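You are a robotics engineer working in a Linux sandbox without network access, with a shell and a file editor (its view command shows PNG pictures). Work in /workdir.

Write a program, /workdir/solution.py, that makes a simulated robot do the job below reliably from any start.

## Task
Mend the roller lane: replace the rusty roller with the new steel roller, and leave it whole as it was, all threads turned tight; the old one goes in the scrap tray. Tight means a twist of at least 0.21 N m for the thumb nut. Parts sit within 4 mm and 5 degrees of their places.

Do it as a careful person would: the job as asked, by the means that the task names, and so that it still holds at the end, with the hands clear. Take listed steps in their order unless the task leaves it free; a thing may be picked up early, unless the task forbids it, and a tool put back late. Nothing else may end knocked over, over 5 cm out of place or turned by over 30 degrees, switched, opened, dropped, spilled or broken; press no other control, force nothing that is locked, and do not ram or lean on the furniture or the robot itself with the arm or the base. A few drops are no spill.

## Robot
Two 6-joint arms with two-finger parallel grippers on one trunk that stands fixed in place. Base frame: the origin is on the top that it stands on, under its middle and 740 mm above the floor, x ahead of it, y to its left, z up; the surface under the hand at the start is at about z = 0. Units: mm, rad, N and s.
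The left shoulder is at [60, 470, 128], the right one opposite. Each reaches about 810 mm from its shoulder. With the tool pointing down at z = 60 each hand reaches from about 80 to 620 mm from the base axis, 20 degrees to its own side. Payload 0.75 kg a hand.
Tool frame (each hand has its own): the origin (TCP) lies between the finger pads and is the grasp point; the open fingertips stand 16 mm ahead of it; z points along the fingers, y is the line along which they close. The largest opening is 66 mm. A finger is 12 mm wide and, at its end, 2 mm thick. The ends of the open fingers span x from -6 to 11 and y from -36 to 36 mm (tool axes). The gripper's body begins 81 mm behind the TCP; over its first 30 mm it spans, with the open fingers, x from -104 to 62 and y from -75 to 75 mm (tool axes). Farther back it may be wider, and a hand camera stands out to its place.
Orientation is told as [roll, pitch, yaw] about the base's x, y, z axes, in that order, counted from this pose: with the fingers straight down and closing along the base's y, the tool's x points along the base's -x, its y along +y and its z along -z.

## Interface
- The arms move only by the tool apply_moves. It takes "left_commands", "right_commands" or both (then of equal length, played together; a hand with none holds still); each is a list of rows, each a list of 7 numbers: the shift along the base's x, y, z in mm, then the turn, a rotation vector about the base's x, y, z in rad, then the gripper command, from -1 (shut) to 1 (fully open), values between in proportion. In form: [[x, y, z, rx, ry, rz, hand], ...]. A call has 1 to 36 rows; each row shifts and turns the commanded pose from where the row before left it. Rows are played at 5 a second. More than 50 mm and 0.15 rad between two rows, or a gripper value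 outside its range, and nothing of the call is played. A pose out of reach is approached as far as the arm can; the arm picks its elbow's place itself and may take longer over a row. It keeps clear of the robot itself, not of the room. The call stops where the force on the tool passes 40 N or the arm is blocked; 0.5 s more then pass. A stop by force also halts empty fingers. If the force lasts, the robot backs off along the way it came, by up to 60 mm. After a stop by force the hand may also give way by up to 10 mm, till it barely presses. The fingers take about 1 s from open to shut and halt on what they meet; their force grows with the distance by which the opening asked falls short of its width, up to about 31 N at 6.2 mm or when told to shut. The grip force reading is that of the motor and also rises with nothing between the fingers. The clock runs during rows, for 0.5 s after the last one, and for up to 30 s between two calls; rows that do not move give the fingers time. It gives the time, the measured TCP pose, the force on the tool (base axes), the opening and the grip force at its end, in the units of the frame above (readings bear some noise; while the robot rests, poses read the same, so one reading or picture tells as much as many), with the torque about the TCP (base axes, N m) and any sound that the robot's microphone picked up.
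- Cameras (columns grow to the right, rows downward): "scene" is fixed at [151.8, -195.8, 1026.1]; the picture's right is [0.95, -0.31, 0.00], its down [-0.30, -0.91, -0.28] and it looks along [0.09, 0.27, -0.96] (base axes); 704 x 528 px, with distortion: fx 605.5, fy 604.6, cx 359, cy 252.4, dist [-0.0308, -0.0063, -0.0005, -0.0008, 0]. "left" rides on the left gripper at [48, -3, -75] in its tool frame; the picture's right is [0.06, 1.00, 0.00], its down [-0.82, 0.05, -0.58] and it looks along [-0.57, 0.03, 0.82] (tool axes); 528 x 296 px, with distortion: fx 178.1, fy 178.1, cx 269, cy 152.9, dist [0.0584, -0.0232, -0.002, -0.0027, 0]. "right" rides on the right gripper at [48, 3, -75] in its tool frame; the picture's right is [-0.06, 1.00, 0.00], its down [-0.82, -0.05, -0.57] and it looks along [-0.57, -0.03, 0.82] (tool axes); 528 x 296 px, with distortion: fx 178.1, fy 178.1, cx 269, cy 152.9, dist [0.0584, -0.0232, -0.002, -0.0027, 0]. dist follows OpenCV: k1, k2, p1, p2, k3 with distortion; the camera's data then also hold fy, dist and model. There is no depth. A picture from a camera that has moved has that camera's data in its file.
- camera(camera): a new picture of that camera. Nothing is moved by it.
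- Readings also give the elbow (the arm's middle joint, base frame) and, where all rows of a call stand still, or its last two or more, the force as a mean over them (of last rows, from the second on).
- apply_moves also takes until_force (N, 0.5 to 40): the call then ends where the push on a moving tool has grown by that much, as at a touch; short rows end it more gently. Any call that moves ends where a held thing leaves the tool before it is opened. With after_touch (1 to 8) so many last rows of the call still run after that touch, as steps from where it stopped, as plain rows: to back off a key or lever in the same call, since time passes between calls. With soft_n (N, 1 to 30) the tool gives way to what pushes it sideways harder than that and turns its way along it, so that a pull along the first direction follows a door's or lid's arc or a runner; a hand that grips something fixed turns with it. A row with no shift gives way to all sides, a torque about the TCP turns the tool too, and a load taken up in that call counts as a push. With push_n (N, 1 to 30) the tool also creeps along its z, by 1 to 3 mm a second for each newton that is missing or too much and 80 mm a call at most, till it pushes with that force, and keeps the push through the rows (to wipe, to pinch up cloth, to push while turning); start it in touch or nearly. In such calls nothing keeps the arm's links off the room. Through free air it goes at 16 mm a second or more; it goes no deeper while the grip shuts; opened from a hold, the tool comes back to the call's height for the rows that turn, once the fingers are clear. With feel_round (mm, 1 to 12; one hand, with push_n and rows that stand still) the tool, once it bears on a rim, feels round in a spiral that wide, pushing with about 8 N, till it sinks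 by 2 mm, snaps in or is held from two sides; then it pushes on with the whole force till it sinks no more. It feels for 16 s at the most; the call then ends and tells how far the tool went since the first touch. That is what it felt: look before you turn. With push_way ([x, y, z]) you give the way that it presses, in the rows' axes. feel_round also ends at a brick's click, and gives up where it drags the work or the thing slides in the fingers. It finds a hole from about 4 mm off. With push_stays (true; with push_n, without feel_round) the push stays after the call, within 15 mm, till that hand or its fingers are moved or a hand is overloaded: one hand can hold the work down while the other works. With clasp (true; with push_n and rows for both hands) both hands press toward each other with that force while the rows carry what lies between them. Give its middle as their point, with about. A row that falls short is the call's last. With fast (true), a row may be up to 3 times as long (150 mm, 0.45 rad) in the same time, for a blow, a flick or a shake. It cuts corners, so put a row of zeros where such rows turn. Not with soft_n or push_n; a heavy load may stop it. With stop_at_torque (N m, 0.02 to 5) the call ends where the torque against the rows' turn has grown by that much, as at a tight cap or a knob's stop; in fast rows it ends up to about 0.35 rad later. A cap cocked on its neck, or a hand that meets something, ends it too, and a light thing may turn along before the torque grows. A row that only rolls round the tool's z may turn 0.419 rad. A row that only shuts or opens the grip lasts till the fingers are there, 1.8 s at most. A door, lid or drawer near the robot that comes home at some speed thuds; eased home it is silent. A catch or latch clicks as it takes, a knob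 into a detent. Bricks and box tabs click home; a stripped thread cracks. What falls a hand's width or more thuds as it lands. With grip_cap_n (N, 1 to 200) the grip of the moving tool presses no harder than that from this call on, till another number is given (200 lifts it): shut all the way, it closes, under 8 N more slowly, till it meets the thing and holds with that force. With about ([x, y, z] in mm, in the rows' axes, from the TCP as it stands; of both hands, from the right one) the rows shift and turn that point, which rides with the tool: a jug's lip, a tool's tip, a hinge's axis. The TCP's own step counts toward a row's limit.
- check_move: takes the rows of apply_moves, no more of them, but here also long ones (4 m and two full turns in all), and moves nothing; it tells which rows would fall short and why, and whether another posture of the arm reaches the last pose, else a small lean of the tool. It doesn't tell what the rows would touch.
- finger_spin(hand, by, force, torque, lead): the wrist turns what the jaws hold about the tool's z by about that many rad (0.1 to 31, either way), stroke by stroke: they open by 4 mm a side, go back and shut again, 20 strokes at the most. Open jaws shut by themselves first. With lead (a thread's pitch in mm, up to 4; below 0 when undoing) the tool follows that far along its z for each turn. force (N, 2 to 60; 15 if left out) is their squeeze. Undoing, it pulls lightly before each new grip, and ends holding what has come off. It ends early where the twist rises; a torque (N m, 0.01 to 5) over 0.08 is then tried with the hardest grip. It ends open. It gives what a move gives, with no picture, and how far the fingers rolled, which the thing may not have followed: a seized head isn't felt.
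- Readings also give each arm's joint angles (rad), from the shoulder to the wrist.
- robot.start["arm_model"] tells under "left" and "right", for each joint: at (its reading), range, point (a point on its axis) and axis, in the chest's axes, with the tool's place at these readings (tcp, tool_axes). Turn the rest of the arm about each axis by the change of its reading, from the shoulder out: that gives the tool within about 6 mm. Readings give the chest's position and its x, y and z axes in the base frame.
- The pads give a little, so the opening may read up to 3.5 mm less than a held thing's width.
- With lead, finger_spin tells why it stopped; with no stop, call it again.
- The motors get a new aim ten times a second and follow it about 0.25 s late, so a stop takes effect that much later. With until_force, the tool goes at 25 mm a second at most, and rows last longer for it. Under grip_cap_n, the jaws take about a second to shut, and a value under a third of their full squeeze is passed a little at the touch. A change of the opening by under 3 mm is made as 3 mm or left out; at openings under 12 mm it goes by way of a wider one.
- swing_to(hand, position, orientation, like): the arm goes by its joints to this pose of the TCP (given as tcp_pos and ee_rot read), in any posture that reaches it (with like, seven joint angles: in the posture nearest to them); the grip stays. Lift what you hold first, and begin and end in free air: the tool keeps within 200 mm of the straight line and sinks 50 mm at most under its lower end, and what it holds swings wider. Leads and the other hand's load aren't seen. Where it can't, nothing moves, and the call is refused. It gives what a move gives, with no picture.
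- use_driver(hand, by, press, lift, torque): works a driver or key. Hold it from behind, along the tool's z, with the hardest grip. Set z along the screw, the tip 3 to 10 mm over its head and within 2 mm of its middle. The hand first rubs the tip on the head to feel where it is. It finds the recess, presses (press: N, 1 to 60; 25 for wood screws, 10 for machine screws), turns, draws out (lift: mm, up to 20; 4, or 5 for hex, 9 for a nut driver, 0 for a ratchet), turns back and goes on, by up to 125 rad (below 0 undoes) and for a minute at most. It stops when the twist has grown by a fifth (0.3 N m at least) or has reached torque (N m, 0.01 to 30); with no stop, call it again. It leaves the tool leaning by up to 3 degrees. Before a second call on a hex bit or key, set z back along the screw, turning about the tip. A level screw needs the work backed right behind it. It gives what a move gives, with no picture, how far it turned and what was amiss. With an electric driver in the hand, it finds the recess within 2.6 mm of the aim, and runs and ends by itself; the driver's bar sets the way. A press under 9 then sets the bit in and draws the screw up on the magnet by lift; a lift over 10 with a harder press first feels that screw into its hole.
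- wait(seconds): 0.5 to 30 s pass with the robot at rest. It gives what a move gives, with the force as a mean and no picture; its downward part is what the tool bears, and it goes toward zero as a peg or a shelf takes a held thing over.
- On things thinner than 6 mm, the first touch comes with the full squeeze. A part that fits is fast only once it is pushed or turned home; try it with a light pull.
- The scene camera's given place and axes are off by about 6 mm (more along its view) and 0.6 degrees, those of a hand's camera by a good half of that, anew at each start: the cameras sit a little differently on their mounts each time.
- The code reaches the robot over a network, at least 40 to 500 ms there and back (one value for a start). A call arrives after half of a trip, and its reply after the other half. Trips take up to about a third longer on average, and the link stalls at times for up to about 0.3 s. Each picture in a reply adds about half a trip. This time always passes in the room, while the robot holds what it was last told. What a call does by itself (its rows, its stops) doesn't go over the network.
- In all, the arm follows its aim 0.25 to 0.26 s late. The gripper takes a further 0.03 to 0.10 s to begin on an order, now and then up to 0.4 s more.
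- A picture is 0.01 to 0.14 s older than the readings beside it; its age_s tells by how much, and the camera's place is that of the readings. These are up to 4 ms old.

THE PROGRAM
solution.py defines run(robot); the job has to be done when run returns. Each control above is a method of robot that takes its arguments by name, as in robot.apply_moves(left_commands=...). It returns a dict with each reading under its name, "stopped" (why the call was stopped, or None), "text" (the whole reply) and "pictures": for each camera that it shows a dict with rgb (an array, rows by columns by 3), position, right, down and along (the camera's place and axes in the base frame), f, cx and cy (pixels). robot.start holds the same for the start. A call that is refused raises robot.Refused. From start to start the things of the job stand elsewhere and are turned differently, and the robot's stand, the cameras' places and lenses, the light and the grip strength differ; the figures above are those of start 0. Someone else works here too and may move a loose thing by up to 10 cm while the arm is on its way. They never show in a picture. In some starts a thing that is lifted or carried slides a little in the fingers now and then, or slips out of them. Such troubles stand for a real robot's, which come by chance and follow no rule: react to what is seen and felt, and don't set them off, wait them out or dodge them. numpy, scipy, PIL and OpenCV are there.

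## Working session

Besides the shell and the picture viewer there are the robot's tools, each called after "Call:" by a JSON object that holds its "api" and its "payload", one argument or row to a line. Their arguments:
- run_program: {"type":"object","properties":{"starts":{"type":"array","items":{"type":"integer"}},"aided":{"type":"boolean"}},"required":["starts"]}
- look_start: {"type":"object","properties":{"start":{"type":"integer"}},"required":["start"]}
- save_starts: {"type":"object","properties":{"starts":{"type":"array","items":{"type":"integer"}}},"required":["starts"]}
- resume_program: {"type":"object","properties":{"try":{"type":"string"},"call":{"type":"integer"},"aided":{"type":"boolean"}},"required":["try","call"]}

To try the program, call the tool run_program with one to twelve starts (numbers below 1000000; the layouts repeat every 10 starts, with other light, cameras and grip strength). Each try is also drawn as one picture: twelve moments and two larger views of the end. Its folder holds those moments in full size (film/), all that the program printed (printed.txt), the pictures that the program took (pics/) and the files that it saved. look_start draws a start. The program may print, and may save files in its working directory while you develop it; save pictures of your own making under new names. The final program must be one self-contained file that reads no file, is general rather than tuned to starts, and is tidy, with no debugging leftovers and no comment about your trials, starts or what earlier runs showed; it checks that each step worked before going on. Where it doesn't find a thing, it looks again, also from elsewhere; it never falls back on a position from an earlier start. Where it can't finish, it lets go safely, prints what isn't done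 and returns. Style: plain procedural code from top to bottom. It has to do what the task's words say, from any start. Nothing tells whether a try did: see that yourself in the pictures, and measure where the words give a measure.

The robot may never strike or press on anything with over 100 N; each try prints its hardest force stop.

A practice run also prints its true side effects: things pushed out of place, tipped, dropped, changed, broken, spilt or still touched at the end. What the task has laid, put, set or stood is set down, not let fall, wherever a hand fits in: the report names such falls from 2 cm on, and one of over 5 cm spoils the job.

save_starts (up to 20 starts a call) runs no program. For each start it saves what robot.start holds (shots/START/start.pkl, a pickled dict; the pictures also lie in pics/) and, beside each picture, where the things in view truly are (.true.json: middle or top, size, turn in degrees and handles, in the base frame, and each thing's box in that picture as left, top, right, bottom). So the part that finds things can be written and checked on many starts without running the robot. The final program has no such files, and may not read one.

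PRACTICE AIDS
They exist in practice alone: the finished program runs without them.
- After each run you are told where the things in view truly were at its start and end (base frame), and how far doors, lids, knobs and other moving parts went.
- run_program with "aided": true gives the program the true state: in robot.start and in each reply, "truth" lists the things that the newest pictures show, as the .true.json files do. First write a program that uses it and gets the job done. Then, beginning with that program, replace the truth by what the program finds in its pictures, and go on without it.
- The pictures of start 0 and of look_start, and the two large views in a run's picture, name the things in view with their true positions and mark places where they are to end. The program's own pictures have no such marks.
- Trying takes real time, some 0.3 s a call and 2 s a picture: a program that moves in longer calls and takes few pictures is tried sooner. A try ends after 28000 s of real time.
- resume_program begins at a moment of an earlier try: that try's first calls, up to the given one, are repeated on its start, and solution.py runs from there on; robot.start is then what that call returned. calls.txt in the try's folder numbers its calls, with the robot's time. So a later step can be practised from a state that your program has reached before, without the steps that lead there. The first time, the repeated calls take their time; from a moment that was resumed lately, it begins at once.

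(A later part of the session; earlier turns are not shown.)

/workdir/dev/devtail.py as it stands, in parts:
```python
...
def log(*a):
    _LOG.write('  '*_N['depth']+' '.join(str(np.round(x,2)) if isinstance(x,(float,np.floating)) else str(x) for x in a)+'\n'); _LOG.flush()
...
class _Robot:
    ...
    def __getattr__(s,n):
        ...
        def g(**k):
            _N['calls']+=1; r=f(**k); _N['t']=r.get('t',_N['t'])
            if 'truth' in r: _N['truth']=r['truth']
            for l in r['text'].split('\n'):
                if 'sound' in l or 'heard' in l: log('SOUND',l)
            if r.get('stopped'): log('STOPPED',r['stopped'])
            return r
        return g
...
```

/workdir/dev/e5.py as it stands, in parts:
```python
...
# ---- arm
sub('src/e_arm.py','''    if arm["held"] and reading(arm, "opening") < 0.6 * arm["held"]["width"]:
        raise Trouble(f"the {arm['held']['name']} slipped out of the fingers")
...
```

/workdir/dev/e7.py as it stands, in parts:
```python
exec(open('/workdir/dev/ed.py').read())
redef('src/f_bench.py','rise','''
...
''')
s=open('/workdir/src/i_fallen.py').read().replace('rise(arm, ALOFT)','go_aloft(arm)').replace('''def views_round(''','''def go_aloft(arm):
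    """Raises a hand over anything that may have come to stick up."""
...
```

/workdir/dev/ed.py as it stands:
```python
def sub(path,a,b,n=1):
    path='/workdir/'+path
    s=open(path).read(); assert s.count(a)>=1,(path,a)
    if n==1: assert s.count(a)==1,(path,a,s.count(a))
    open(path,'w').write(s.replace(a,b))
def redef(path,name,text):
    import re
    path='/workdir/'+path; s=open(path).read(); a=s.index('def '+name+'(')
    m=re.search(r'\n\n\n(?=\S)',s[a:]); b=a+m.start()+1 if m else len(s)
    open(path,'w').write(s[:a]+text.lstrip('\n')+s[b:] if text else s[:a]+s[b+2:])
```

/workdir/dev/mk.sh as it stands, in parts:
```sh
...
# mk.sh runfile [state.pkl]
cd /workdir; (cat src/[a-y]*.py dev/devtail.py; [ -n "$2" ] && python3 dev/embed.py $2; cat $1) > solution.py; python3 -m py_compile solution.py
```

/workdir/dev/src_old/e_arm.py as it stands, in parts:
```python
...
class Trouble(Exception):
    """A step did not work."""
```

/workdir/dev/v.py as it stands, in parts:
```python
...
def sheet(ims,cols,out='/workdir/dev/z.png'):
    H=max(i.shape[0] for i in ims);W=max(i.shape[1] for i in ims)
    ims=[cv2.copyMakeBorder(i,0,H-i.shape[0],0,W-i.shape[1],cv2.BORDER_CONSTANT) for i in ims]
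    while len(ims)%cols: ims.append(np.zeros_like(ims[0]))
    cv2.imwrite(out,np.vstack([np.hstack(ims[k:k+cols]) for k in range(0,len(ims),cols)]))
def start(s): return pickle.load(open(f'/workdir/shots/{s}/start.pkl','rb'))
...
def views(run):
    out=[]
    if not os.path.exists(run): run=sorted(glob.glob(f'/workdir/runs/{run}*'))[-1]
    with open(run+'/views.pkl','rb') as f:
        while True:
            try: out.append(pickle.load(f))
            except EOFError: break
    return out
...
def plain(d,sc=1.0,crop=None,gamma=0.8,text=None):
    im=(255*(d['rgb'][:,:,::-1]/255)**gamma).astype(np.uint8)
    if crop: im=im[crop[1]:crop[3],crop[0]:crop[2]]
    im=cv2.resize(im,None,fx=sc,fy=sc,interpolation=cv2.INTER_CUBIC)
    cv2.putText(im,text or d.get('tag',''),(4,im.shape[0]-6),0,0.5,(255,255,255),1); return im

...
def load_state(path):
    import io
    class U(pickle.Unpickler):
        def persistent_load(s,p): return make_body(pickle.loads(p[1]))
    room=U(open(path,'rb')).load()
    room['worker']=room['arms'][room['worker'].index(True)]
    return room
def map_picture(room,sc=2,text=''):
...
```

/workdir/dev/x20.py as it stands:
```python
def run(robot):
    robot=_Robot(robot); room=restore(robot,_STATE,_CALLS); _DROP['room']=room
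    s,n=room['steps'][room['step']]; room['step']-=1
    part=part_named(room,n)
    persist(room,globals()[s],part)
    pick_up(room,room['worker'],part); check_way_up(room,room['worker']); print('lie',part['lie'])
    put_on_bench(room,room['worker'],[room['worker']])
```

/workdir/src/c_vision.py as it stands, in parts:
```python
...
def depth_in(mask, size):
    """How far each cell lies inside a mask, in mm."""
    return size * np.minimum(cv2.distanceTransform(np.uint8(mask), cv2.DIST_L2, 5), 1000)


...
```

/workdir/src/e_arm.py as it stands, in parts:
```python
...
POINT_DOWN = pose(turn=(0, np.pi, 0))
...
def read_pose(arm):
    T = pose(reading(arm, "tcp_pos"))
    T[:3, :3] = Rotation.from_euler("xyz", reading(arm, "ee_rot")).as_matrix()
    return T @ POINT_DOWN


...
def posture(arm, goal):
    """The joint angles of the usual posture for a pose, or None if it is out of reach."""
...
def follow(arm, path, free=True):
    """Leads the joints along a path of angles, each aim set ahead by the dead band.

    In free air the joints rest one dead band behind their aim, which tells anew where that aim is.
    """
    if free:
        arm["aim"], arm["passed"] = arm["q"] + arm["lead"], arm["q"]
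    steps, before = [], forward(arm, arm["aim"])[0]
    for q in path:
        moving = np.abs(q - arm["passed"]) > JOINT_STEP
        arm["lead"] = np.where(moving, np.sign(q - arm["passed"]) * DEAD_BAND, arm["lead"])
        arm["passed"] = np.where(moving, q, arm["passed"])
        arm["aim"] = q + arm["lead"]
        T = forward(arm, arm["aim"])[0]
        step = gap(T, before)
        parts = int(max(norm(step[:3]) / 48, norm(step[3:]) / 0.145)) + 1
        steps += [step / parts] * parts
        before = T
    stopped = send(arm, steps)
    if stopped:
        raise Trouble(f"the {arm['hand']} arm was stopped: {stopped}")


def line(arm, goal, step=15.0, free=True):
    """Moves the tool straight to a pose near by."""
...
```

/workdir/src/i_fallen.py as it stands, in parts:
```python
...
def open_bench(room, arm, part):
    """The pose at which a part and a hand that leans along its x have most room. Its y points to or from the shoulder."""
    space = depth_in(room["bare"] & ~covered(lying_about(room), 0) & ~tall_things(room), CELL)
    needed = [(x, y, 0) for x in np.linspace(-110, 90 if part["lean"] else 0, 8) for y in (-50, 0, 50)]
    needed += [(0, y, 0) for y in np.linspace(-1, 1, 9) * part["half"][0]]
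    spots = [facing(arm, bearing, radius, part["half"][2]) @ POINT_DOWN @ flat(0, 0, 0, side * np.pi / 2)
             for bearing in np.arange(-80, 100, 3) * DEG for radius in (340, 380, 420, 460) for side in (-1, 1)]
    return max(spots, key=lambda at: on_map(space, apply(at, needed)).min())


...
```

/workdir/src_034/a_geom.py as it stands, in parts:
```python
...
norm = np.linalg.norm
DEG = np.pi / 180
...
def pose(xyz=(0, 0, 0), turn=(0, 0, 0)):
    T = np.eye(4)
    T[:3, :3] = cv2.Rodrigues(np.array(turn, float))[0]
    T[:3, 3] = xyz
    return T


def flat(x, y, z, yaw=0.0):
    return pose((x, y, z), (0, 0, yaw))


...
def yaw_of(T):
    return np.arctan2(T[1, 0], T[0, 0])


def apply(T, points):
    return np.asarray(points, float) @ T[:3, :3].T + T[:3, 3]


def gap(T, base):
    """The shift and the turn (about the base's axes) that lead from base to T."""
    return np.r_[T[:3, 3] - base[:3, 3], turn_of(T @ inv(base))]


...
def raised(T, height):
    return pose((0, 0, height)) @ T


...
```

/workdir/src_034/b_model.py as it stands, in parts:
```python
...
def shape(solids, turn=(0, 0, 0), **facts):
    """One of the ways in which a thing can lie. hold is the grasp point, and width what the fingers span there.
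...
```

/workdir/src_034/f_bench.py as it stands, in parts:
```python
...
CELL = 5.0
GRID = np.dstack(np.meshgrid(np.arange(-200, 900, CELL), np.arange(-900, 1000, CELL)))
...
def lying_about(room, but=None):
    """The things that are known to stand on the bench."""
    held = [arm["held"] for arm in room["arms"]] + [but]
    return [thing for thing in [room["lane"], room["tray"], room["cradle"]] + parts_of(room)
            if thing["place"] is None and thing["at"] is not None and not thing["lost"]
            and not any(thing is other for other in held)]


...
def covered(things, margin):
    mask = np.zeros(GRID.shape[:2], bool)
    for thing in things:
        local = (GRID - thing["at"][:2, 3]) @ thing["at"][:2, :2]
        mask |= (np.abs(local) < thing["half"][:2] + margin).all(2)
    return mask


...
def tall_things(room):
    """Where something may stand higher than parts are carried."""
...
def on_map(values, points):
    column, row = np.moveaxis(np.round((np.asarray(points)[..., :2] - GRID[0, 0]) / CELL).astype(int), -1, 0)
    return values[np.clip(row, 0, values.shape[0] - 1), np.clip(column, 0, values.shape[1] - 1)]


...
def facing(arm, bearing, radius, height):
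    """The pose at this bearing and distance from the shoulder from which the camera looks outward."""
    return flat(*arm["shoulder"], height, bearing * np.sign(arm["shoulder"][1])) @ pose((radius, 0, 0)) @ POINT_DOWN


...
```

```bash
cd /workdir && grep "recognise\|way up\|TROUBLE\|turn_over" runs/037_start129/log.txt | cut -c1-140
```

```text
    v9 recognise True lie 2 [316. 195.   8.  -2.  -1. -50.] TRUE None
    v10 recognise True lie 2 [316. 195.   8.  -2.  -1. -50.] TRUE None
    v11 recognise True lie 2 [316. 195.   8.  -2.  -1. -50.] TRUE None
  way up 2 -> 2
  CHECKPOINT 530 turn_over t 915.4 cpu 9
  turn_over left [c530]
      v16 recognise True lie 2 [210.  38.   8.   0.  -0. -71.] TRUE None
      v17 recognise True lie 2 [210.  38.   8.   1.  -1. -71.] TRUE None
    TROUBLE pick_up_fallen the near thumb nut leaves the fingers no room
  TROUBLE turn_over the near thumb nut leaves the fingers no room
TROUBLE put_right the near thumb nut leaves the fingers no room
    v27 recognise True lie 2 [209.  37.   7.  -3.  -0. -18.] TRUE None
    v28 recognise True lie 2 [209.  37.   7.  -3.  -1. -18.] TRUE None
    v29 recognise True lie 2 [210.  37.   8.  -2.  -1. -18.] TRUE None
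  way up 2 -> 2
  CHECKPOINT 612 turn_over t 1060.6 cpu 17
  turn_over left [c612]
      v34 recognise True lie 2 [211.  37.   8.   0.  -1. -71.] TRUE None
      v35 recognise True lie 2 [211.  37.   8.   1.  -1. -71.] TRUE None
    TROUBLE pick_up_fallen the near thumb nut leaves the fingers no room
  TROUBLE turn_over the near thumb nut leaves the fingers no room
TROUBLE put_right the near thumb nut leaves the fingers no room
    v45 recognise True lie 2 [ 211.   37.    8.    6.   -2. -179.] TRUE None
    v46 recognise True lie 2 [ 211.   36.    8.    5.   -2. -179.] TRUE None
    v47 recognise True lie 2 [ 211.   36.    8.    4.   -2. -179.] TRUE None
  way up 2 -> 2
  CHECKPOINT 697 turn_over t 1207.1 cpu 26
  turn_over left [c697]
      v52 recognise True lie 2 [210.  35.   8.   1.  -1. -71.] TRUE None
      v53 recognise True lie 2 [210.  35.   8.   2.  -2. -71.] TRUE None
    TROUBLE pick_up_fallen the near thumb nut leaves the fingers no room
  TROUBLE turn_over the near thumb nut leaves the fingers no room
TROUBLE put_right the near thumb nut leaves the fingers no room
    v63 recognise True lie 2 [209.  35.   8.  -1.   4.  49.] TRUE None
    v64 recognise True lie 2 [210.  35.   8.  -1.   3.  49.] TRUE None
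    v65 recognise True lie 2 [210.  35.   9.  -1.   2.  49.] TRUE None
  way up 2 -> 2
  CHECKPOINT 780 turn_over t 1346.9 cpu 35
  turn_over left [c780]
      v70 recognise True lie 2 [210.  36.   8.   1.   0. -71.] TRUE None
      v71 recognise True lie 2 [210.  36.   7.   1.   0. -71.] TRUE None
    TROUBLE pick_up_fallen the near thumb nut leaves the fingers no room
  TROUBLE turn_over the near thumb nut leaves the fingers no room
TROUBLE put_right the near thumb nut leaves the fingers no room
    v81 recognise True lie 2 [209.  35.   7.  -3.  -0.  45.] TRUE None
    v82 recognise True lie 2 [209.  35.   7.  -2.   0.  45.] TRUE None
    v83 recognise True lie 2 [210.  35.   8.  -1.   1.  45.] TRUE None
  way up 2 -> 2
  CHECKPOINT 863 turn_over t 1487.8 cpu 43
  turn_over left [c863]
      v88 recognise True lie 2 [205.  38.   8.   1.  -1. -71.] TRUE None
      v89 recognise True lie 2 [205.  38.   8.   1.  -1. -71.] TRUE None
    TROUBLE pick_up_fallen the near thumb nut leaves the fingers no room
  TROUBLE turn_over the near thumb nut leaves the fingers no room
TROUBLE put_right the near thumb nut leaves the fingers no room
    v99 recognise True lie 2 [ 204.   37.    7.    4.    2. -157.] TRUE None
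    v100 recognise True lie 2 [ 204.   37.    7.    4.    1. -157.] TRUE None
    v101 recognise True lie 2 [ 204.   37.    8.    3.    0. -157.] TRUE None
  way up 2 -> 2
  CHECKPOINT 946 turn_over t 1630.2 cpu 52
  turn_over left [c946]
      v106 recognise True lie 2 [210.  35.   8.   1.   0. -71.] TRUE None
      v107 recognise True lie 2 [210.  36.   8.   2.  -1. -71.] TRUE None
    TROUBLE pick_up_fallen the near thumb nut leaves the fingers no room
  TROUBLE turn_over the near thumb nut leaves the fingers no room
TROUBLE put_right the near thumb nut leaves the fingers no room
    v117 recognise True lie 2 [209.  35.   7.  -4.   0.  41.] TRUE None
    v118 recognise True lie 2 [210.  35.   7.  -4.   0.  41.] TRUE None
    v119 recognise True lie 2 [210.  35.   8.  -3.  -0.  41.] TRUE None
  way up 2 -> 2
  CHECKPOINT 1032 turn_over t 1778.8 cpu 61
  turn_over left [c1032]
      v124 recognise True lie 2 [208.  39.   8.   0.  -0. -71.] TRUE None
      v125 recognise True lie 2 [208.  39.   8.   1.  -1. -71.] TRUE None
    TROUBLE pick_up_fallen the near thumb nut leaves the fingers no room
  TROUBLE turn_over the near thumb nut leaves the fingers no room
TROUBLE put_right the near thumb nut leaves the fingers no room
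```

```bash
cd /workdir && grep -n -A22 "turn_over left \[c530\]" runs/037_start129/log.txt | cut -c1-420; grep -n -A22 "turn_over left" runs/034_start129/log.txt | grep "lower" | cut -c1-420
```

```text
38:  turn_over left [c530]
39-    open_bench left near thumb nut [c530]
40-     -> [ 209.8   35.     8.2 -161. ]
41-    set_down left [ 209.8   35.     8.2 -161. ] [c530]
42-      v14 hold ok 0.88/65 [ 0.5 -0.  -1.3  0.1 -0.3 -0. ]
43-      lower 43.0(0.1,-0.9):3 40.1(0.2,-0.6):3 37.1(0.1,-0.0):4 33.4(-0.2,0.6):4 30.7(-0.3,1.2):4 28.4(-0.3,1.0):4 25.3(-0.2,0.6):2 23.1(-0.1,1.5):3 19.7(-0.2,1.6):3 15.7(-0.2,1.5):3 12.6(0.1,1.5):4 12.6(0.1,1.4):8 12.6(0.3,0.7):13
44-      v15 locate near thumb nut ok 0.78/62 at [ 208.2   32.    49.3 -130.9] corr [-0.1 -0.2  0.4  0.1  0.1 -0. ] thing [-0.   0.9  0.   0. ]
45-    pick_up_fallen left near thumb nut [  0.    0.    0.  -90.1] [c550]
46-      v16 recognise True lie 2 [210.  38.   8.   0.  -0. -71.] TRUE None
47-        shares {2: 0.6}
48-      v17 recognise True lie 2 [210.  38.   8.   1.  -1. -71.] TRUE None
49-        shares {2: 0.74}
50-      settle 6 [ 55.9  21.1 -83.    0.4  -1.5   0. ]
51-      lower 182.8(-126.4,-42.9):-4
52-    TROUBLE pick_up_fallen the near thumb nut leaves the fingers no room
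53-  TROUBLE turn_over the near thumb nut leaves the fingers no room
54-TROUBLE put_right the near thumb nut leaves the fingers no room
55-CHECKPOINT 564 put_right near thumb nut t 957.5 cpu 10
56-put_right near thumb nut [c564]
57-  find_fallen near thumb nut [c564]
58-    find_again left lane [c564]
59-      inspect left lane [c564]
60-        v18 search lane [ 389.6  385.9    0.  -118.5] 0.57 was [ 389.6  385.9    0.  -120.5] 0.7s
385-      lower 45.6(-0.2,0.7):1 43.7(-0.1,0.3):2 40.8(0.2,-0.1):4 38.0(-0.1,0.3):3 34.6(-0.2,0.8):2 32.1(0.2,0.3):4 29.5(-0.1,1.2):3 26.3(0.0,0.9):3 24.2(0.2,0.4):3 20.8(0.6,-0.1):4 17.4(0.3,0.6):4 13.7(0.4,0.4):3 12.6(0.7,-0.0):8 12.5(0.9,-0.1):12
393-      lower 23.2(-13.8,-6.0):1 20.8(-11.4,-5.0):2 19.7(-11.2,-4.8):4 16.9(-8.9,-3.4):3 15.0(-7.4,-3.2):4 13.3(-7.0,-3.3):3 10.9(-5.4,-3.1):4 8.8(-3.8,-3.0):3 6.2(-3.3,-2.5):4 3.4(-2.1,-2.2):3 1.4(-1.0,-1.2):4 1.4(-1.0,-1.3):7 1.3(-1.0,-1.3):8 1.3(-1.0,-1.4):10
401-      lower 30.3(0.5,4.3):2 26.0(-0.2,5.7):2 23.9(-0.3,5.2):3 21.6(0.1,4.5):3 19.9(0.3,3.4):3 16.2(0.2,3.8):3 14.1(0.5,3.3):3 12.3(0.6,3.8):5 12.3(1.0,3.6):7 12.3(1.1,3.4):11
```

```bash
cd /workdir && sed -n 379,392p runs/034_start129/log.txt | cut -c1-150; sed -n 1,3p runs/037_start129/calls.txt | cut -c1-200; sed -n '550,564p' runs/037_start129/calls.txt | cut -c1-260; python3 - <<'EOF'
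exec(open('/workdir/dev/v.py').read())
V=views('037_start129')
for n in (15,16,17,18): print(n,np.round(V[n]['tool'][:3,3]),np.round(V[n]['tool'][:3,2],2))
sheet([plain(V[n],1.3) for n in (15,16,17,18)],2)
EOF
```

```text
  CHECKPOINT 527 turn_over t 914.4 cpu 42
  turn_over left [c527]
    open_bench left near thumb nut [c527]
     -> [ 209.8   35.     8.2 -161. ]
    set_down left [ 209.8   35.     8.2 -161. ] [c527]
      v104 hold ok 0.84/66 [ 1.4 -0.1 -0.5 -0.2  0.4 -0. ]
      lower 45.6(-0.2,0.7):1 43.7(-0.1,0.3):2 40.8(0.2,-0.1):4 38.0(-0.1,0.3):3 34.6(-0.2,0.8):2 32.1(0.2,0.3):4 29.5(-0.1,1.2):3 26.3(0.0,0.9):3 24.2
      v105 locate near thumb nut ok 0.86/64 at [ 207.8   32.5   52.3 -161.4] corr [-0.3  0.5 -0.1  0.1  0.   0.1] thing [ 0.4 -1.1  0.  -0. ]
    pick_up_fallen left near thumb nut [  0.    0.    0.  -90.3] [c548]
      v106 recognise True lie 0 [211.  36.   5.  -2.   0. -69.] TRUE None
        shares {0: 0.54, 2: 0.3}
      v107 recognise True lie 0 [211.  36.   4.  -7.   1. -70.] TRUE None
        shares {0: 0.68, 2: 0.61}
      settle 6 [ 0.  -0.1  1.3 -0.1 -0.2 -0.2]
1 5.7 s apply_moves
2 10.7 s apply_moves
3 11.0 s camera
550 939.0 s camera
551 941.8 s apply_moves
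552 943.6 s apply_moves
553 946.5 s apply_moves
554 948.1 s apply_moves
555 948.4 s camera
556 949.6 s apply_moves
557 949.9 s camera
558 951.1 s apply_moves
559 952.1 s apply_moves
560 953.1 s apply_moves
561 954.1 s apply_moves
562 955.1 s apply_moves
563 956.1 s apply_moves
564 957.5 s apply_moves
15 [208.  32.  49.] [-0. -0. -1.]
16 [127.   8. 121.] [ 0.56  0.19 -0.8 ]
17 [128.   8. 121.] [ 0.56  0.19 -0.8 ]
18 [372. 396. 199.] [-0.02  0.02 -1.  ]
```

View /workdir/dev/z.png

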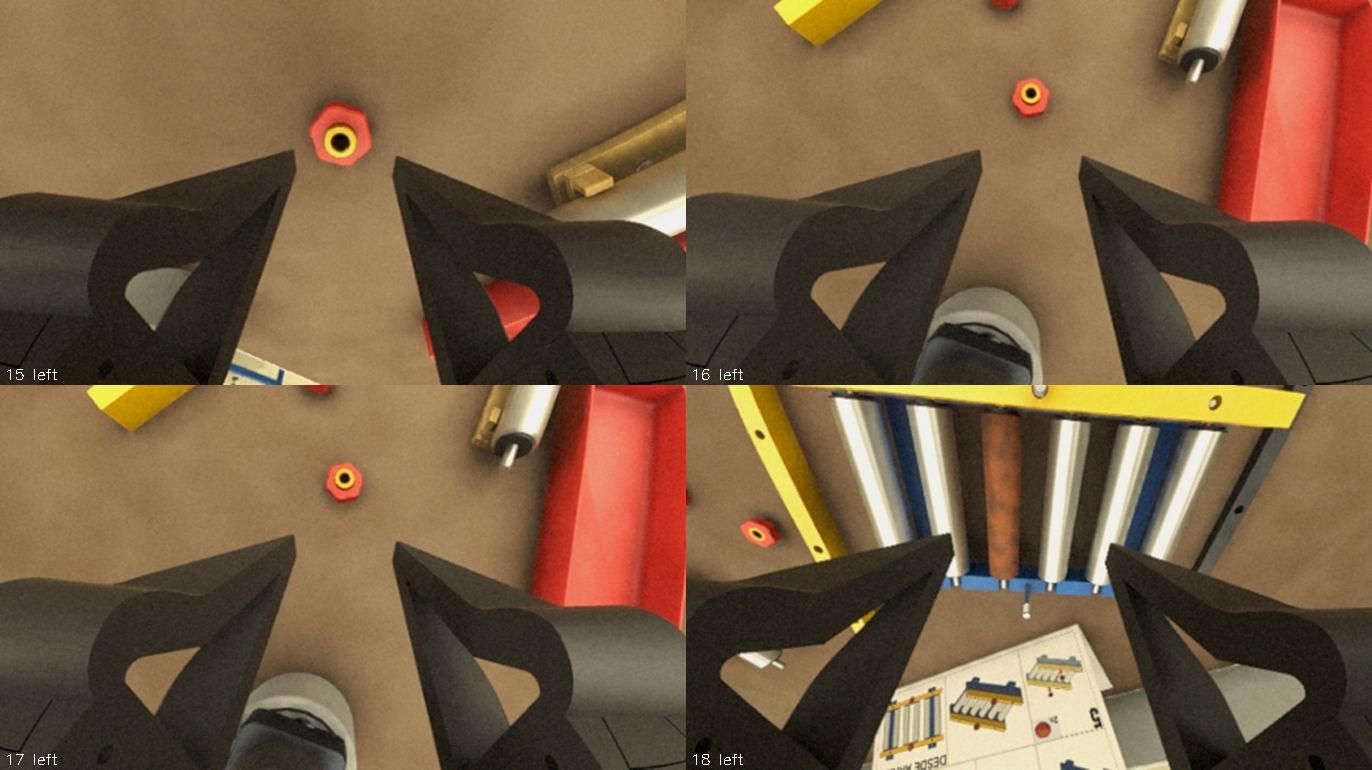

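```bash
cd /workdir && cat > solution.py <<'EOF'
import numpy as np
def run(robot):
    print(robot.start['text'][:1500])
    rows=[[5.6,1.9,-8,0,0,0,0.27]]*6
    print(robot.check_move(left_commands=rows)['text'])
    print(robot.apply_moves(left_commands=rows)['text'][:900])
    print(robot.start['arm_model']['left']['range'] if 'arm_model' in robot.start else '')
EOF
```

```text
(no output)
```

Call:
{"api": "resume_program", "payload": {
  "try": "037_start129",
  "call": 554
}}

```text
start 129: the program ran to its end; ended at 950 s after 2 calls; force stops 0; side effects: none; picture: runs/038_start129/film.png
truly, at the start (base frame, mm): roller lane frame middle [397.0, 387.0, 51.0], turned -121.0 degrees; steel roller middle [468.0, 506.0, 45.0], turned -121.0 degrees; steel roller middle [440.0, 458.0, 45.0], turned -121.0 degrees; steel roller middle [412.0, 411.0, 45.0], turned -121.0 degrees; steel roller middle [355.0, -76.0, 30.0], turned -90.0 degrees; steel roller middle [355.0, 316.0, 45.0], turned -121.0 degrees; steel roller middle [327.0, 269.0, 45.0], turned -121.0 degrees; keeper bar middle [324.0, 431.0, 56.0], turned -121.0 degrees; guide rail middle [324.0, 431.0, 75.0], turned -121.0 degrees; keeper bar middle [471.0, 344.0, 56.0], turned -121.0 degrees; guide rail middle [471.0, 344.0, 75.0], turned -121.0 degrees; thumb nut middle [324.0, 431.0, 96.0], turned -121.0 degrees; thumb nut middle [471.0, 344.0, 96.0], turned -121.0 degrees; rusty roller middle [383.0, 364.0, 45.0], turned -121.0 degrees; scrap tray top [277.0, -182.0, 4.0], turned 103.0 degrees; scrap tray middle [277.0, -182.0, 18.0], turned 103.0 degrees
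truly, at the end (base frame, mm): 
t: 948.1
left_tcp_pos: [125.6, 0.4, 122.9]
left_ee_rot: [0.078, 0.625, -2.773]
left_force: [-2.0, -16.4, 2.5]
left_ft_torque: [0.19, 0.4, 0.58]
left_opening: 42.2
left_gripper_force: 0.0
left_joint angles: [1.669, 0.55, 0.0, 1.251, -0.59, 1.574, -1.061]
left_elbow: [40.0, 263.9, 353.1]
left hand out of reach, approached as far as the arm can: row 4 (row 4: the arm would meet the robot's body; short by 8.0 mm and 0.0 rad)
right_tcp_pos: [101.8, -720.5, 247.4]
right_ee_rot: [0.018, -0.026, -1.443]
right_force: [-0.5, -1.2, -0.2]
right_ft_torque: [0.02, 0.01, 0.02]
right_opening: 65.9
right_gripper_force: 0.1
right_joint angles: [-1.419, -0.363, 0.0, 1.874, 0.017, 1.604, 0.024]
right_elbow: [52.1, -420.2, 429.8]
left joints allow a turn about the tool's z of: [0.0, -4.014]
chest position: [-0.0, -0.1, 128.0]
chest axes: [[1.0, 0.0, 0.0], [0.0, 1.0, 0.0], [0.0, 0.0, 1.0]]
left hand would fall short: row 1, 2, 3, 4, 5, 6 (row 1: the arm would meet the robot's body; short by 8.0 mm and 0.0 rad; no clear posture reaches the last pose from here; it does with the tool turned by [0.192, 0.087, 0.157] rad about the base axes)
t: 949.4
left_tcp_pos: [126.1, 0.2, 122.1]
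left_ee_rot: [0.08, 0.623, -2.773]
left_force: [-1.3, -14.6, 3.5]
left_ft_torque: [0.2, 0.4, 0.51]
left_opening: 42.2
left_gripper_force: 0.0
left_joint angles: [1.667, 0.548, 0.0, 1.255, -0.59, 1.569, -1.061]
left_elbow: [40.0, 263.9, 353.1]
left hand out of reach, approached as far as the arm can: row 1 (row 1: the arm would meet the robot's body; short by 7.0 mm and 0.0 rad)
right_tcp_pos: [101.8, -720.5, 247.4]
right_ee_rot: [0.018, -0.026, -1.443]
right_force: [0.8, 0.5, -0.3]
right_ft_torque: [0.01, 0.02, 0.0]
right_opening: 65.9
right_gripper_force: 0.0
right_joint angles: [-1.419, -0.363, 0.0, 1.874, 0.017, 1.604, 0.024]
right_elbow: [52.1, -420.2, 429.8]
left joints allow a turn about the tool's z of: [0.0, -4.014]
chest position: [-0.0, -0.1, 128.0]
chest axes: [[1.0, 0.0, 0.0], [0.0, 1.0, 0.0], [0.0, 0.0, 1.0]]
[[-3.05433, 3.05433], [-1.81514, 1.22173], [0.0, 0.0], [0.03491, 3.10669], [-3.05433, 3.05433], [-1.8326, 2.19911], [-3.05433, 3.05433]]
```

```bash
cd /workdir && python3 - <<'EOF'
exec(open('/workdir/dev/ed.py').read())
f='src/i_fallen.py'
sub(f,'''    return max(spots, key=lambda at: on_map(space, apply(at, needed)).min())''',
'''    leaning = [(x, 0, 0) for x in np.linspace(-260, 220 if part["lean"] else 0, 13)]
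    spots = [at for at in spots if norm(apply(at, leaning)[:, :2], axis=1).min() > 150]
    return max(spots, key=lambda at: on_map(space, apply(at, needed)).min())''')
sub(f,'''    """The pose at which a part and a hand that leans along its x have most room. Its y points to or from the shoulder."""''',
'''    """The pose at which a part and a hand that leans along its x have most room, and the wrist stays off the trunk.

    Its y points to or from the shoulder.
    """''')
sub('src/e_arm.py','''        raise Trouble(f"the {arm['hand']} arm was stopped: {stopped}")
''','''        raise Trouble(f"the {arm['hand']} arm was stopped: {stopped}")
    if "out of reach" in arm["reply"]["text"] and norm(gap(read_pose(arm), before)[:3]) > 25:
        raise Trouble(f"the {arm['hand']} arm cannot get there")
''')
sub('dev/devtail.py',"                if 'sound' in l or 'heard' in l: log('SOUND',l)\n","                if 'sound' in l or 'heard' in l: log('SOUND',l)\n                if 'out of reach' in l: log('SHORT',l[:200])\n")
EOF
cat > dev/t3.py <<'EOF'
exec(open('/workdir/dev/v.py').read())
ims=[]
for s in range(120,130):
    run=glob.glob(f'runs/034_start{s}')[0]
    st=sorted(glob.glob(run+'/state_*.pkl'),key=lambda p:int(p.split('_')[-1][:-4]))
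    rooms=[load_state(p) for p in st]
    room=[r for r in rooms if r.get('step')==7 and not any(a['held'] for a in r['arms'])]
    if not room: continue
    room=room[0]; arm=room['worker']; im=map_picture(room,1,str(s))
    for part,col in ((dict(room['stacks'][0][0],**room['stacks'][0][0]['shapes'][2]),(255,0,255)),(dict(room['stacks'][0][1],**room['stacks'][0][1]['shapes'][1]),(0,255,0))):
        at=open_bench(room,arm,part)
        space=depth_in(room["bare"] & ~covered(lying_about(room), 0) & ~tall_things(room), CELL)
        needed = [(x, y, 0) for x in np.linspace(-110, 90 if part["lean"] else 0, 8) for y in (-50, 0, 50)]+[(0, y, 0) for y in np.linspace(-1, 1, 9) * part["half"][0]]
        head=on_map(depth_in(~tall_things(room),CELL),apply(at,[(x,0,0) for x in np.linspace(-260,220 if part['lean'] else 0,13)])).min()
        print(s,part['name'][4:],np.round(at[:2,3]),round(yaw_of(at)/DEG),'space',round(float(on_map(space,apply(at,needed)).min())),'head',round(float(head)),end=' | ')
    print()
EOF
python3 dev/t3.py; dev/mk.sh dev/x20.py runs/034_start129/state_480.pkl
```

```text
120 thumb nut [337. 103.] -143 space 0 head 0 | 120 guide rail [119. 135.] -170 space 0 head 91 | 
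121 thumb nut [337. 103.] -143 space 0 head 14 | 121 guide rail [164.  22.] -167 space 5 head 80 | 
122 thumb nut [320. 689.] 130 space 5 head 0 | 122 guide rail [119. 135.] -170 space 0 head 91 | 
124 thumb nut [440. 457.] -92 space 10 head 0 | 124 guide rail [119. 135.] -170 space 0 head 45 | 
125 thumb nut [337. 103.] -143 space 0 head 0 | 125 guide rail [119. 135.] -170 space 0 head 60 | 
126 thumb nut [375. 597.] -68 space 5 head 0 | 126 guide rail [352. 645.] -59 space 5 head 0 | 
127 thumb nut [342. 660.] -56 space 5 head 0 | 127 guide rail [119. 135.] -170 space 0 head 91 | 
128 thumb nut [476. 411.] -98 space 5 head 0 | 128 guide rail [119. 135.] -170 space 0 head 35 | 
129 thumb nut [337. 103.] -143 space 0 head 0 | 129 guide rail [163.  22.] -167 space 5 head 80 | 
```

Call:
{"api": "resume_program", "payload": {
  "try": "034_start129",
  "call": 480
}}

```text
start 129: the program ran to its end; ended at 1545 s after 451 calls; force stops 0; side effects: none; picture: runs/039_start129/film.png
truly, at the start (base frame, mm): roller lane frame middle [397.0, 387.0, 51.0], turned -121.0 degrees; steel roller middle [468.0, 506.0, 45.0], turned -121.0 degrees; steel roller middle [440.0, 458.0, 45.0], turned -121.0 degrees; steel roller middle [412.0, 411.0, 45.0], turned -121.0 degrees; steel roller middle [355.0, -76.0, 30.0], turned -90.0 degrees; steel roller middle [355.0, 316.0, 45.0], turned -121.0 degrees; steel roller middle [327.0, 269.0, 45.0], turned -121.0 degrees; keeper bar middle [324.0, 431.0, 56.0], turned -121.0 degrees; guide rail middle [324.0, 431.0, 75.0], turned -121.0 degrees; keeper bar middle [471.0, 344.0, 56.0], turned -121.0 degrees; guide rail middle [471.0, 344.0, 75.0], turned -121.0 degrees; thumb nut middle [324.0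, 431.0, 96.0], turned -121.0 degrees; thumb nut middle [471.0, 344.0, 96.0], turned -121.0 degrees; rusty roller middle [383.0, 364.0, 45.0], turned -121.0 degrees; scrap tray top [277.0, -182.0, 4.0], turned 103.0 degrees; scrap tray middle [277.0, -182.0, 18.0], turned 103.0 degrees
truly, at the end (base frame, mm): roller lane frame middle [397.0, 387.0, 51.0], turned -121.0 degrees; steel roller middle [467.0, 505.0, 45.0], turned -121.0 degrees; steel roller middle [439.0, 458.0, 45.0], turned -121.0 degrees; steel roller middle [411.0, 410.0, 45.0], turned -121.0 degrees; steel roller middle [355.0, -76.0, 30.0], turned -90.0 degrees; steel roller middle [355.0, 316.0, 45.0], turned -121.0 degrees; steel roller middle [327.0, 269.0, 45.0], turned -121.0 degrees; keeper bar middle [324.0, 431.0, 56.0], turned -121.0 degrees; guide rail middle [324.0, 431.0, 75.0], turned -121.0 degrees; keeper bar middle [510.0, 586.0, 6.0], turned -31.0 degrees; guide rail middle [385.0, 178.0, 13.0], turned -15.0 degrees; thumb nut middle [331.0, 36.0, 8.0], turned 136.0 degrees; thumb nut middle [290.0, 95.0, 8.0], turned -64.0 degrees; rusty roller middle [383.0, 363.0, 45.0], turned -121.0 degrees; scrap tray top [277.0, -182.0, 4.0], turned 103.0 degrees; scrap tray middle [277.0, -182.0, 18.0], turned 103.0 degrees
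lie 0
```

```bash
cd /workdir && grep -A1 "open_bench" runs/039_start129/log.txt | grep -- "->"; grep "recognise\|way up\|TROUBLE\|turn_over\|SHORT" runs/039_start129/log.txt | cut -c1-140 | head -40
```

```text
     -> [ 336.8  102.5    8.2 -143. ]
     -> [ 336.8  102.5    8.2 -143. ]
     -> [ 336.8  102.5   15.  -143. ]
    v9 recognise True lie 2 [316. 196.   8.  -0.   1.  59.] TRUE None
    v10 recognise True lie 2 [316. 196.   8.  -0.   2.  59.] TRUE None
    v11 recognise True lie 2 [317. 195.   8.  -1.   1.  59.] TRUE None
  way up 2 -> 2
  CHECKPOINT 529 turn_over t 910.6 cpu 8
  turn_over left [c529]
      v16 recognise True lie 2 [334. 104.   8.   1.  -1. -53.] TRUE None
      v17 recognise True lie 2 [334. 104.   8.   2.  -1. -53.] TRUE None
    v28 recognise True lie 2 [314.  79.   8.  -1.   1.   4.] TRUE None
    v29 recognise True lie 2 [314.  78.   8.  -1.   2.   4.] TRUE None
    v30 recognise True lie 2 [314.  78.   8.  -1.   1.   4.] TRUE None
  way up 2 -> 2
  CHECKPOINT 642 turn_over t 1099.1 cpu 17
  turn_over left [c642]
      v35 recognise True lie 2 [335. 108.   8.   1.  -0. -52.] TRUE None
      v36 recognise True lie 2 [335. 108.   8.   1.  -1. -52.] TRUE None
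    v47 recognise True lie 1 [ 333.  102.   15.   -0.    1. -147.] TRUE None
    v48 recognise True lie 1 [ 334.  102.   15.   -0.    1. -147.] TRUE None
    v49 recognise True lie 1 [ 333.  102.   15.   -0.    0. -147.] TRUE None
  CHECKPOINT 762 turn_over t 1296.8 cpu 25
  turn_over left [c762]
      v53 recognise True lie 1 [ 338.  113.   16.   -0.   -0. -143.] TRUE None
      v54 recognise True lie 1 [ 338.  113.   15.   -0.   -1. -142.] TRUE None
    v65 recognise True lie 0 [336. 101.   6.  -2.  -1.  33.] TRUE None
    v66 recognise True lie 0 [337. 102.   7.  -2.  -0.  33.] TRUE None
    v67 recognise True lie 0 [336. 102.   8.  -0.   1.  33.] TRUE None
  way up 0 -> 0
way up 0 -> 0
```

```bash
cd /workdir && python3 - <<'EOF'
exec(open('/workdir/dev/ed.py').read())
redef('src/i_fallen.py','open_bench','''
def open_bench(room, arm, part):
    """The pose at which a part and a hand that leans along its x have most room, and the wrist stays off the trunk.

    Its y points to or from the shoulder.
    """
    free = room["bare"] & ~covered(lying_about(room), 0) & ~tall_things(room)
    space = depth_in(free, CELL) - depth_in(~free, CELL) - 50 * covered([room["lane"]], 0)
    under_part = [(0, y, 0) for y in np.linspace(-1, 1, 15) * part["half"][0]]
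    under_hand = [(x, y, 0) for x in np.linspace(-110, 90 if part["lean"] else 0, 11) for y in np.linspace(-50, 50, 6)]
    under_wrist = [(x, 0, 0) for x in np.linspace(-260, 220 if part["lean"] else 0, 13)]

    def roominess(at):
        hand = np.minimum(on_map(space, apply(at, under_hand)), 40)
        return min(on_map(space, apply(at, under_part)).min(), 35) + hand.min() + hand.mean()

    spots = [facing(arm, bearing, radius, part["half"][2]) @ POINT_DOWN @ flat(0, 0, 0, side * np.pi / 2)
             for bearing in np.arange(-90, 110, 2) * DEG for radius in range(320, 480, 20) for side in (-1, 1)]
    return max((at for at in spots if norm(apply(at, under_wrist)[:, :2], axis=1).min() > 150), key=roominess)
''')
EOF
cat > dev/t3.py <<'EOF'
exec(open('/workdir/dev/v.py').read())
ims=[]
for s in range(110,120):
    run=glob.glob(f'runs/033_start{s}')[0]
    st=sorted(glob.glob(run+'/state_*.pkl'),key=lambda p:int(p.split('_')[-1][:-4]))
    rooms=[load_state(p) for p in st]
    room=[r for r in rooms if r.get('step')==7 and not any(a['held'] for a in r['arms'])]
    if not room: continue
    room=room[0]; arm=room['worker']; im=map_picture(room,1,str(s)); H,W=im.shape[:2]
    for part,lie,col in ((room['stacks'][0][0],2,(255,0,255)),(room['stacks'][0][1],1,(0,255,0))):
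        arm['held']=part; t=time.process_time()
        p=dict(part,**part['shapes'][lie]); at=open_bench(room,arm,p); t=time.process_time()-t
        arm['held']=None
        for box_ in ([(-110,-50),(90*(lie==2),-50),(90*(lie==2),50),(-110,50)],[(0,-p['half'][0]),(0,p['half'][0])]):
            P=(apply(at,[(x,y,0) for x,y in box_])[:,:2]-GRID[0,0])/CELL
            cv2.polylines(im,[np.int32(np.c_[W-1-P[:,1],H-1-P[:,0]])],True,col,1)
    ims.append(cv2.resize(im[30:200,20:260],None,fx=1.6,fy=1.6,interpolation=cv2.INTER_NEAREST))
print(t); sheet(ims,4)
EOF
python3 dev/t3.py
```

```text
0.18994149600000032
```

View /workdir/dev/z.png

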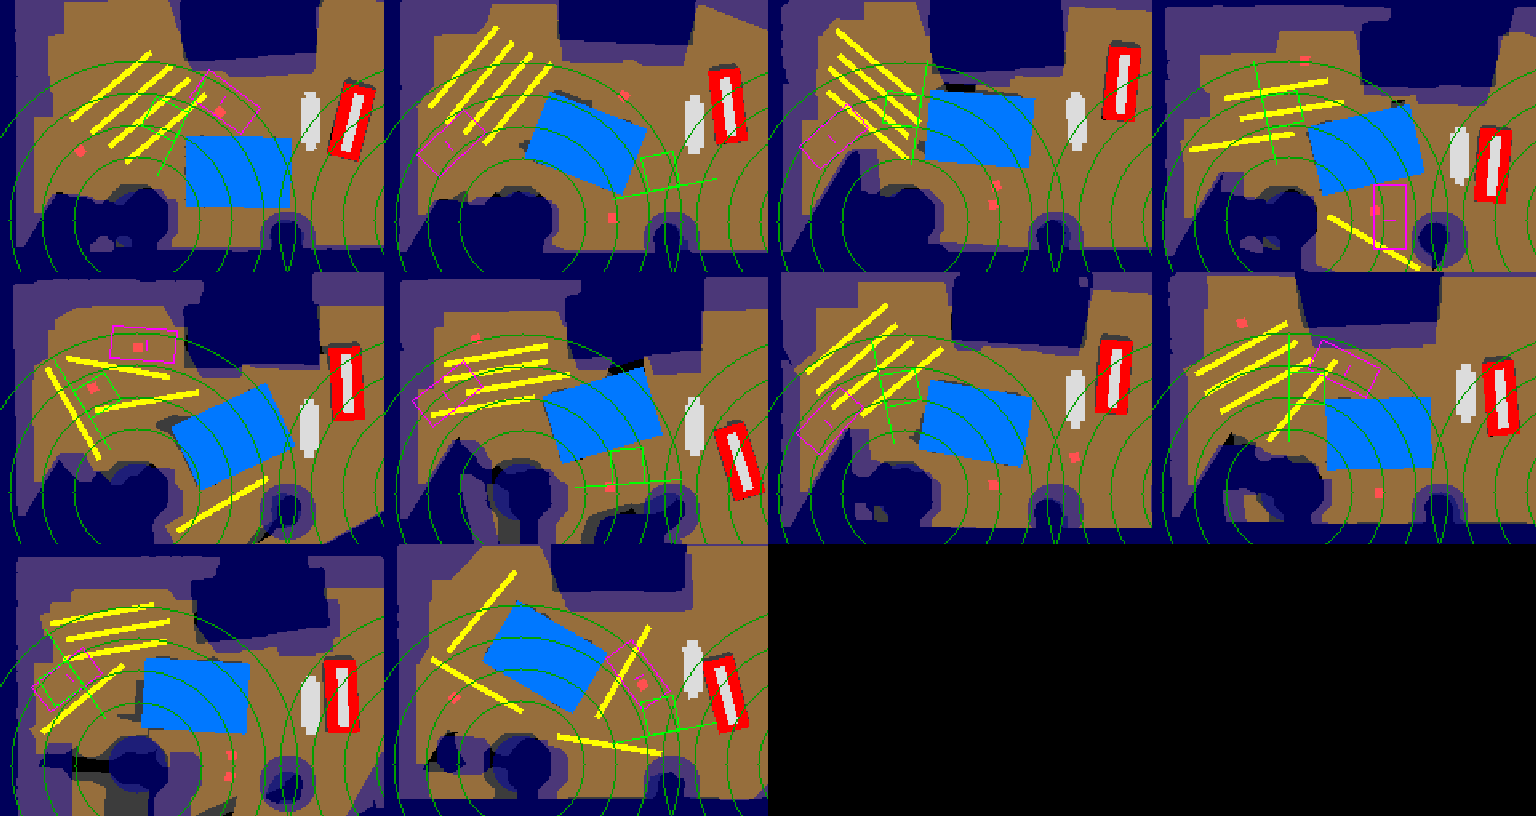

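```bash
cd /workdir && python3 - <<'EOF'
exec(open('/workdir/dev/ed.py').read())
sub('src/i_fallen.py',"return min(on_map(space, apply(at, under_part)).min(), 35) + hand.min() + hand.mean()","return 4 * min(on_map(space, apply(at, under_part)).min(), 25) + hand.min() + hand.mean()")
s=open('dev/t3.py').read()
s=s.replace("for s in range(110,120):","for s,step,side in [(s,*k) for s in range(110,120) for k in ((4,1),(9,0))]:").replace("r.get('step')==7","r.get('step')==step")
s=s.replace("((room['stacks'][0][0],2,(255,0,255)),(room['stacks'][0][1],1,(0,255,0)))","((room['stacks'][1][0],2,(255,0,255)),(room['stacks'][side][1],1,(0,255,0)))[1-side:]")
s=s.replace("im=map_picture(room,1,str(s));","arm['held']=room['stacks'][side][1]; im=map_picture(room,1,str(s));").replace("fx=1.6,fy=1.6","fx=1.35,fy=1.35").replace("sheet(ims,4)","sheet(ims,5)")
open('dev/t3.py','w').write(s)
EOF
python3 dev/t3.py
```

```text
0.180771279
```

View /workdir/dev/z.png

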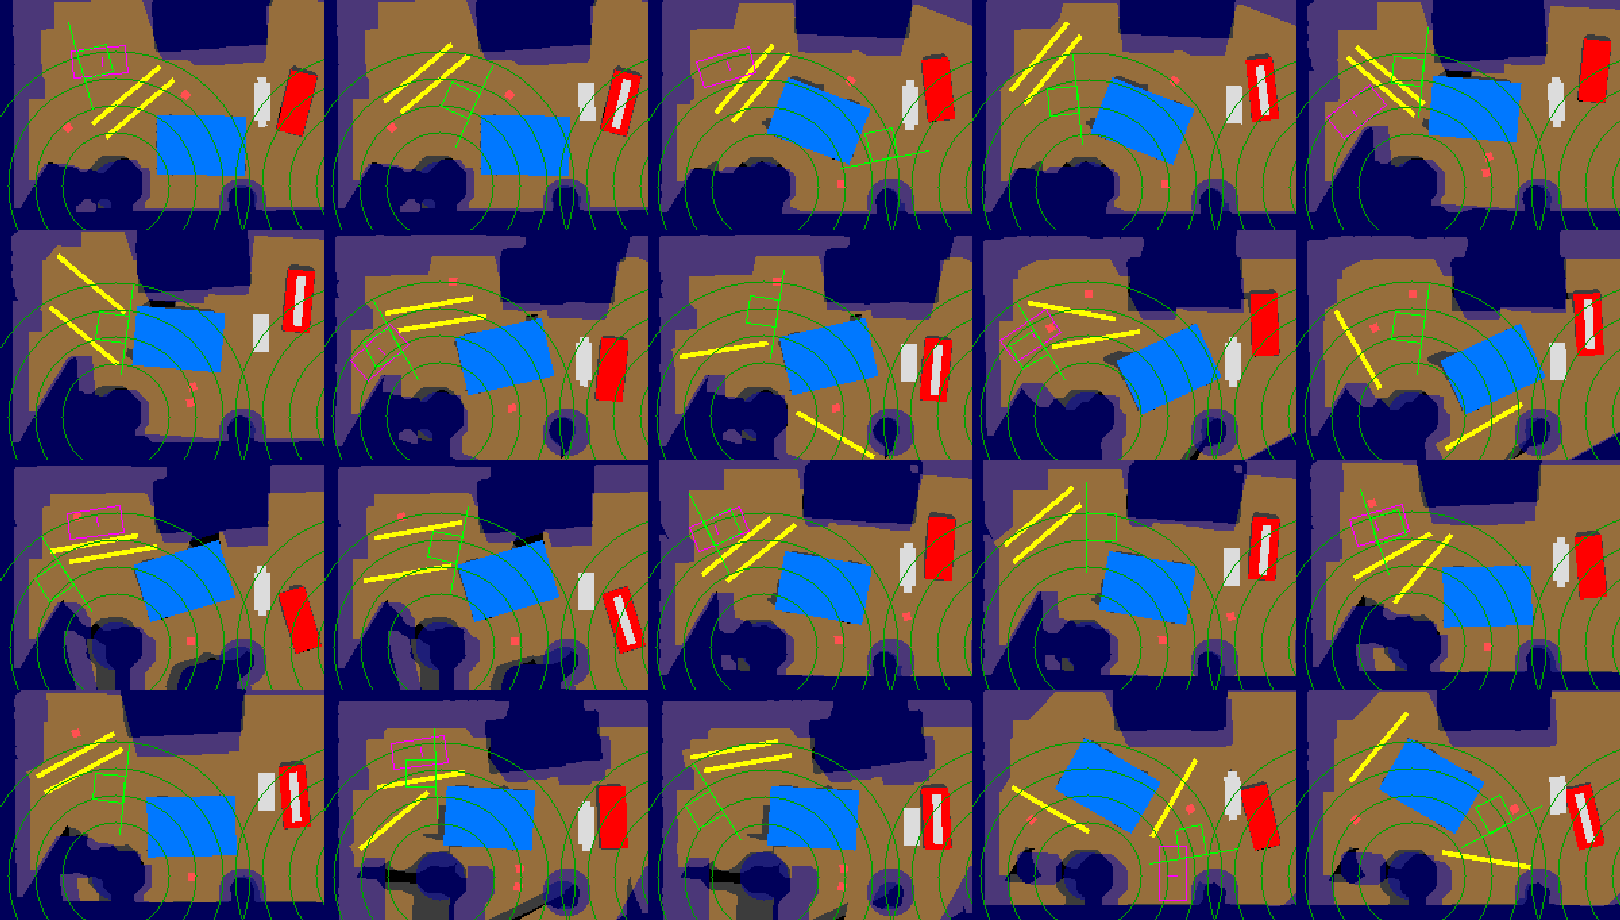

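```bash
cd /workdir && cat > dev/t4.py <<'EOF'
exec(open('/workdir/dev/v.py').read())
room=load_state('runs/034_start129/state_480.pkl'); arm=room['worker']
for skew in (0,20,-20,35,-35):
    row=[]
    for radius in (300,320,360,400,440,460,480):
        ok=''
        for side in (-1,1):
            at=facing(arm,0.3,radius,13)@POINT_DOWN@flat(0,0,0,side*np.pi/2+skew*DEG)
            for lean in (37,-54):
                qs=[posture(arm,raised(at@pose(turn=(0,lean*DEG,0))@pose((0,0,b)),h)@POINT_DOWN) for b,h in ((10,0),(10,90),(10,140) if lean<0 else (170,0))]
                ok+='.' if all(q is not None for q in qs) else 'X'
        row.append(f'{radius}:{ok}')
    print(skew,*row)
EOF
python3 dev/t4.py
```

```text
0 300:.... 320:.... 360:.... 400:.... 440:.... 460:.... 480:....
20 300:.... 320:.... 360:.... 400:.... 440:.... 460:X... 480:X...
-20 300:.... 320:.... 360:.... 400:.... 440:.... 460:..X. 480:..X.
35 300:.... 320:.... 360:.... 400:.... 440:X..X 460:X..X 480:X..X
-35 300:.... 320:.... 360:.... 400:.... 440:.XX. 460:.XX. 480:.XX.
```

```bash
cd /workdir && python3 - <<'EOF'
exec(open('/workdir/dev/ed.py').read())
f='src/i_fallen.py'
sub(f,'''    spots = [facing(arm, bearing, radius, part["half"][2]) @ POINT_DOWN @ flat(0, 0, 0, side * np.pi / 2)
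             for bearing in np.arange(-90, 110, 2) * DEG for radius in range(320, 480, 20) for side in (-1, 1)]
''','''    spots = [facing(arm, bearing * DEG, radius, part["half"][2]) @ POINT_DOWN @ flat(0, 0, 0, (side + skew) * DEG)
             for bearing, side, skew in product(range(-90, 110, 3), (-90, 90), (0, -18, 18, -35, 35))
             for radius in range(320, 480 - 2 * abs(skew), 20)]
''')
sub(f,'np.linspace(-1, 1, 15) * part["half"][0]]\n    under_hand','np.linspace(-1, 1, 41) * part["half"][0]]\n    under_hand')
sub(f,"    Its y points to or from the shoulder.\n","    Its y points more or less to or from the shoulder.\n")
EOF
python3 dev/t3.py
```

```text
0.45240140800000006
```

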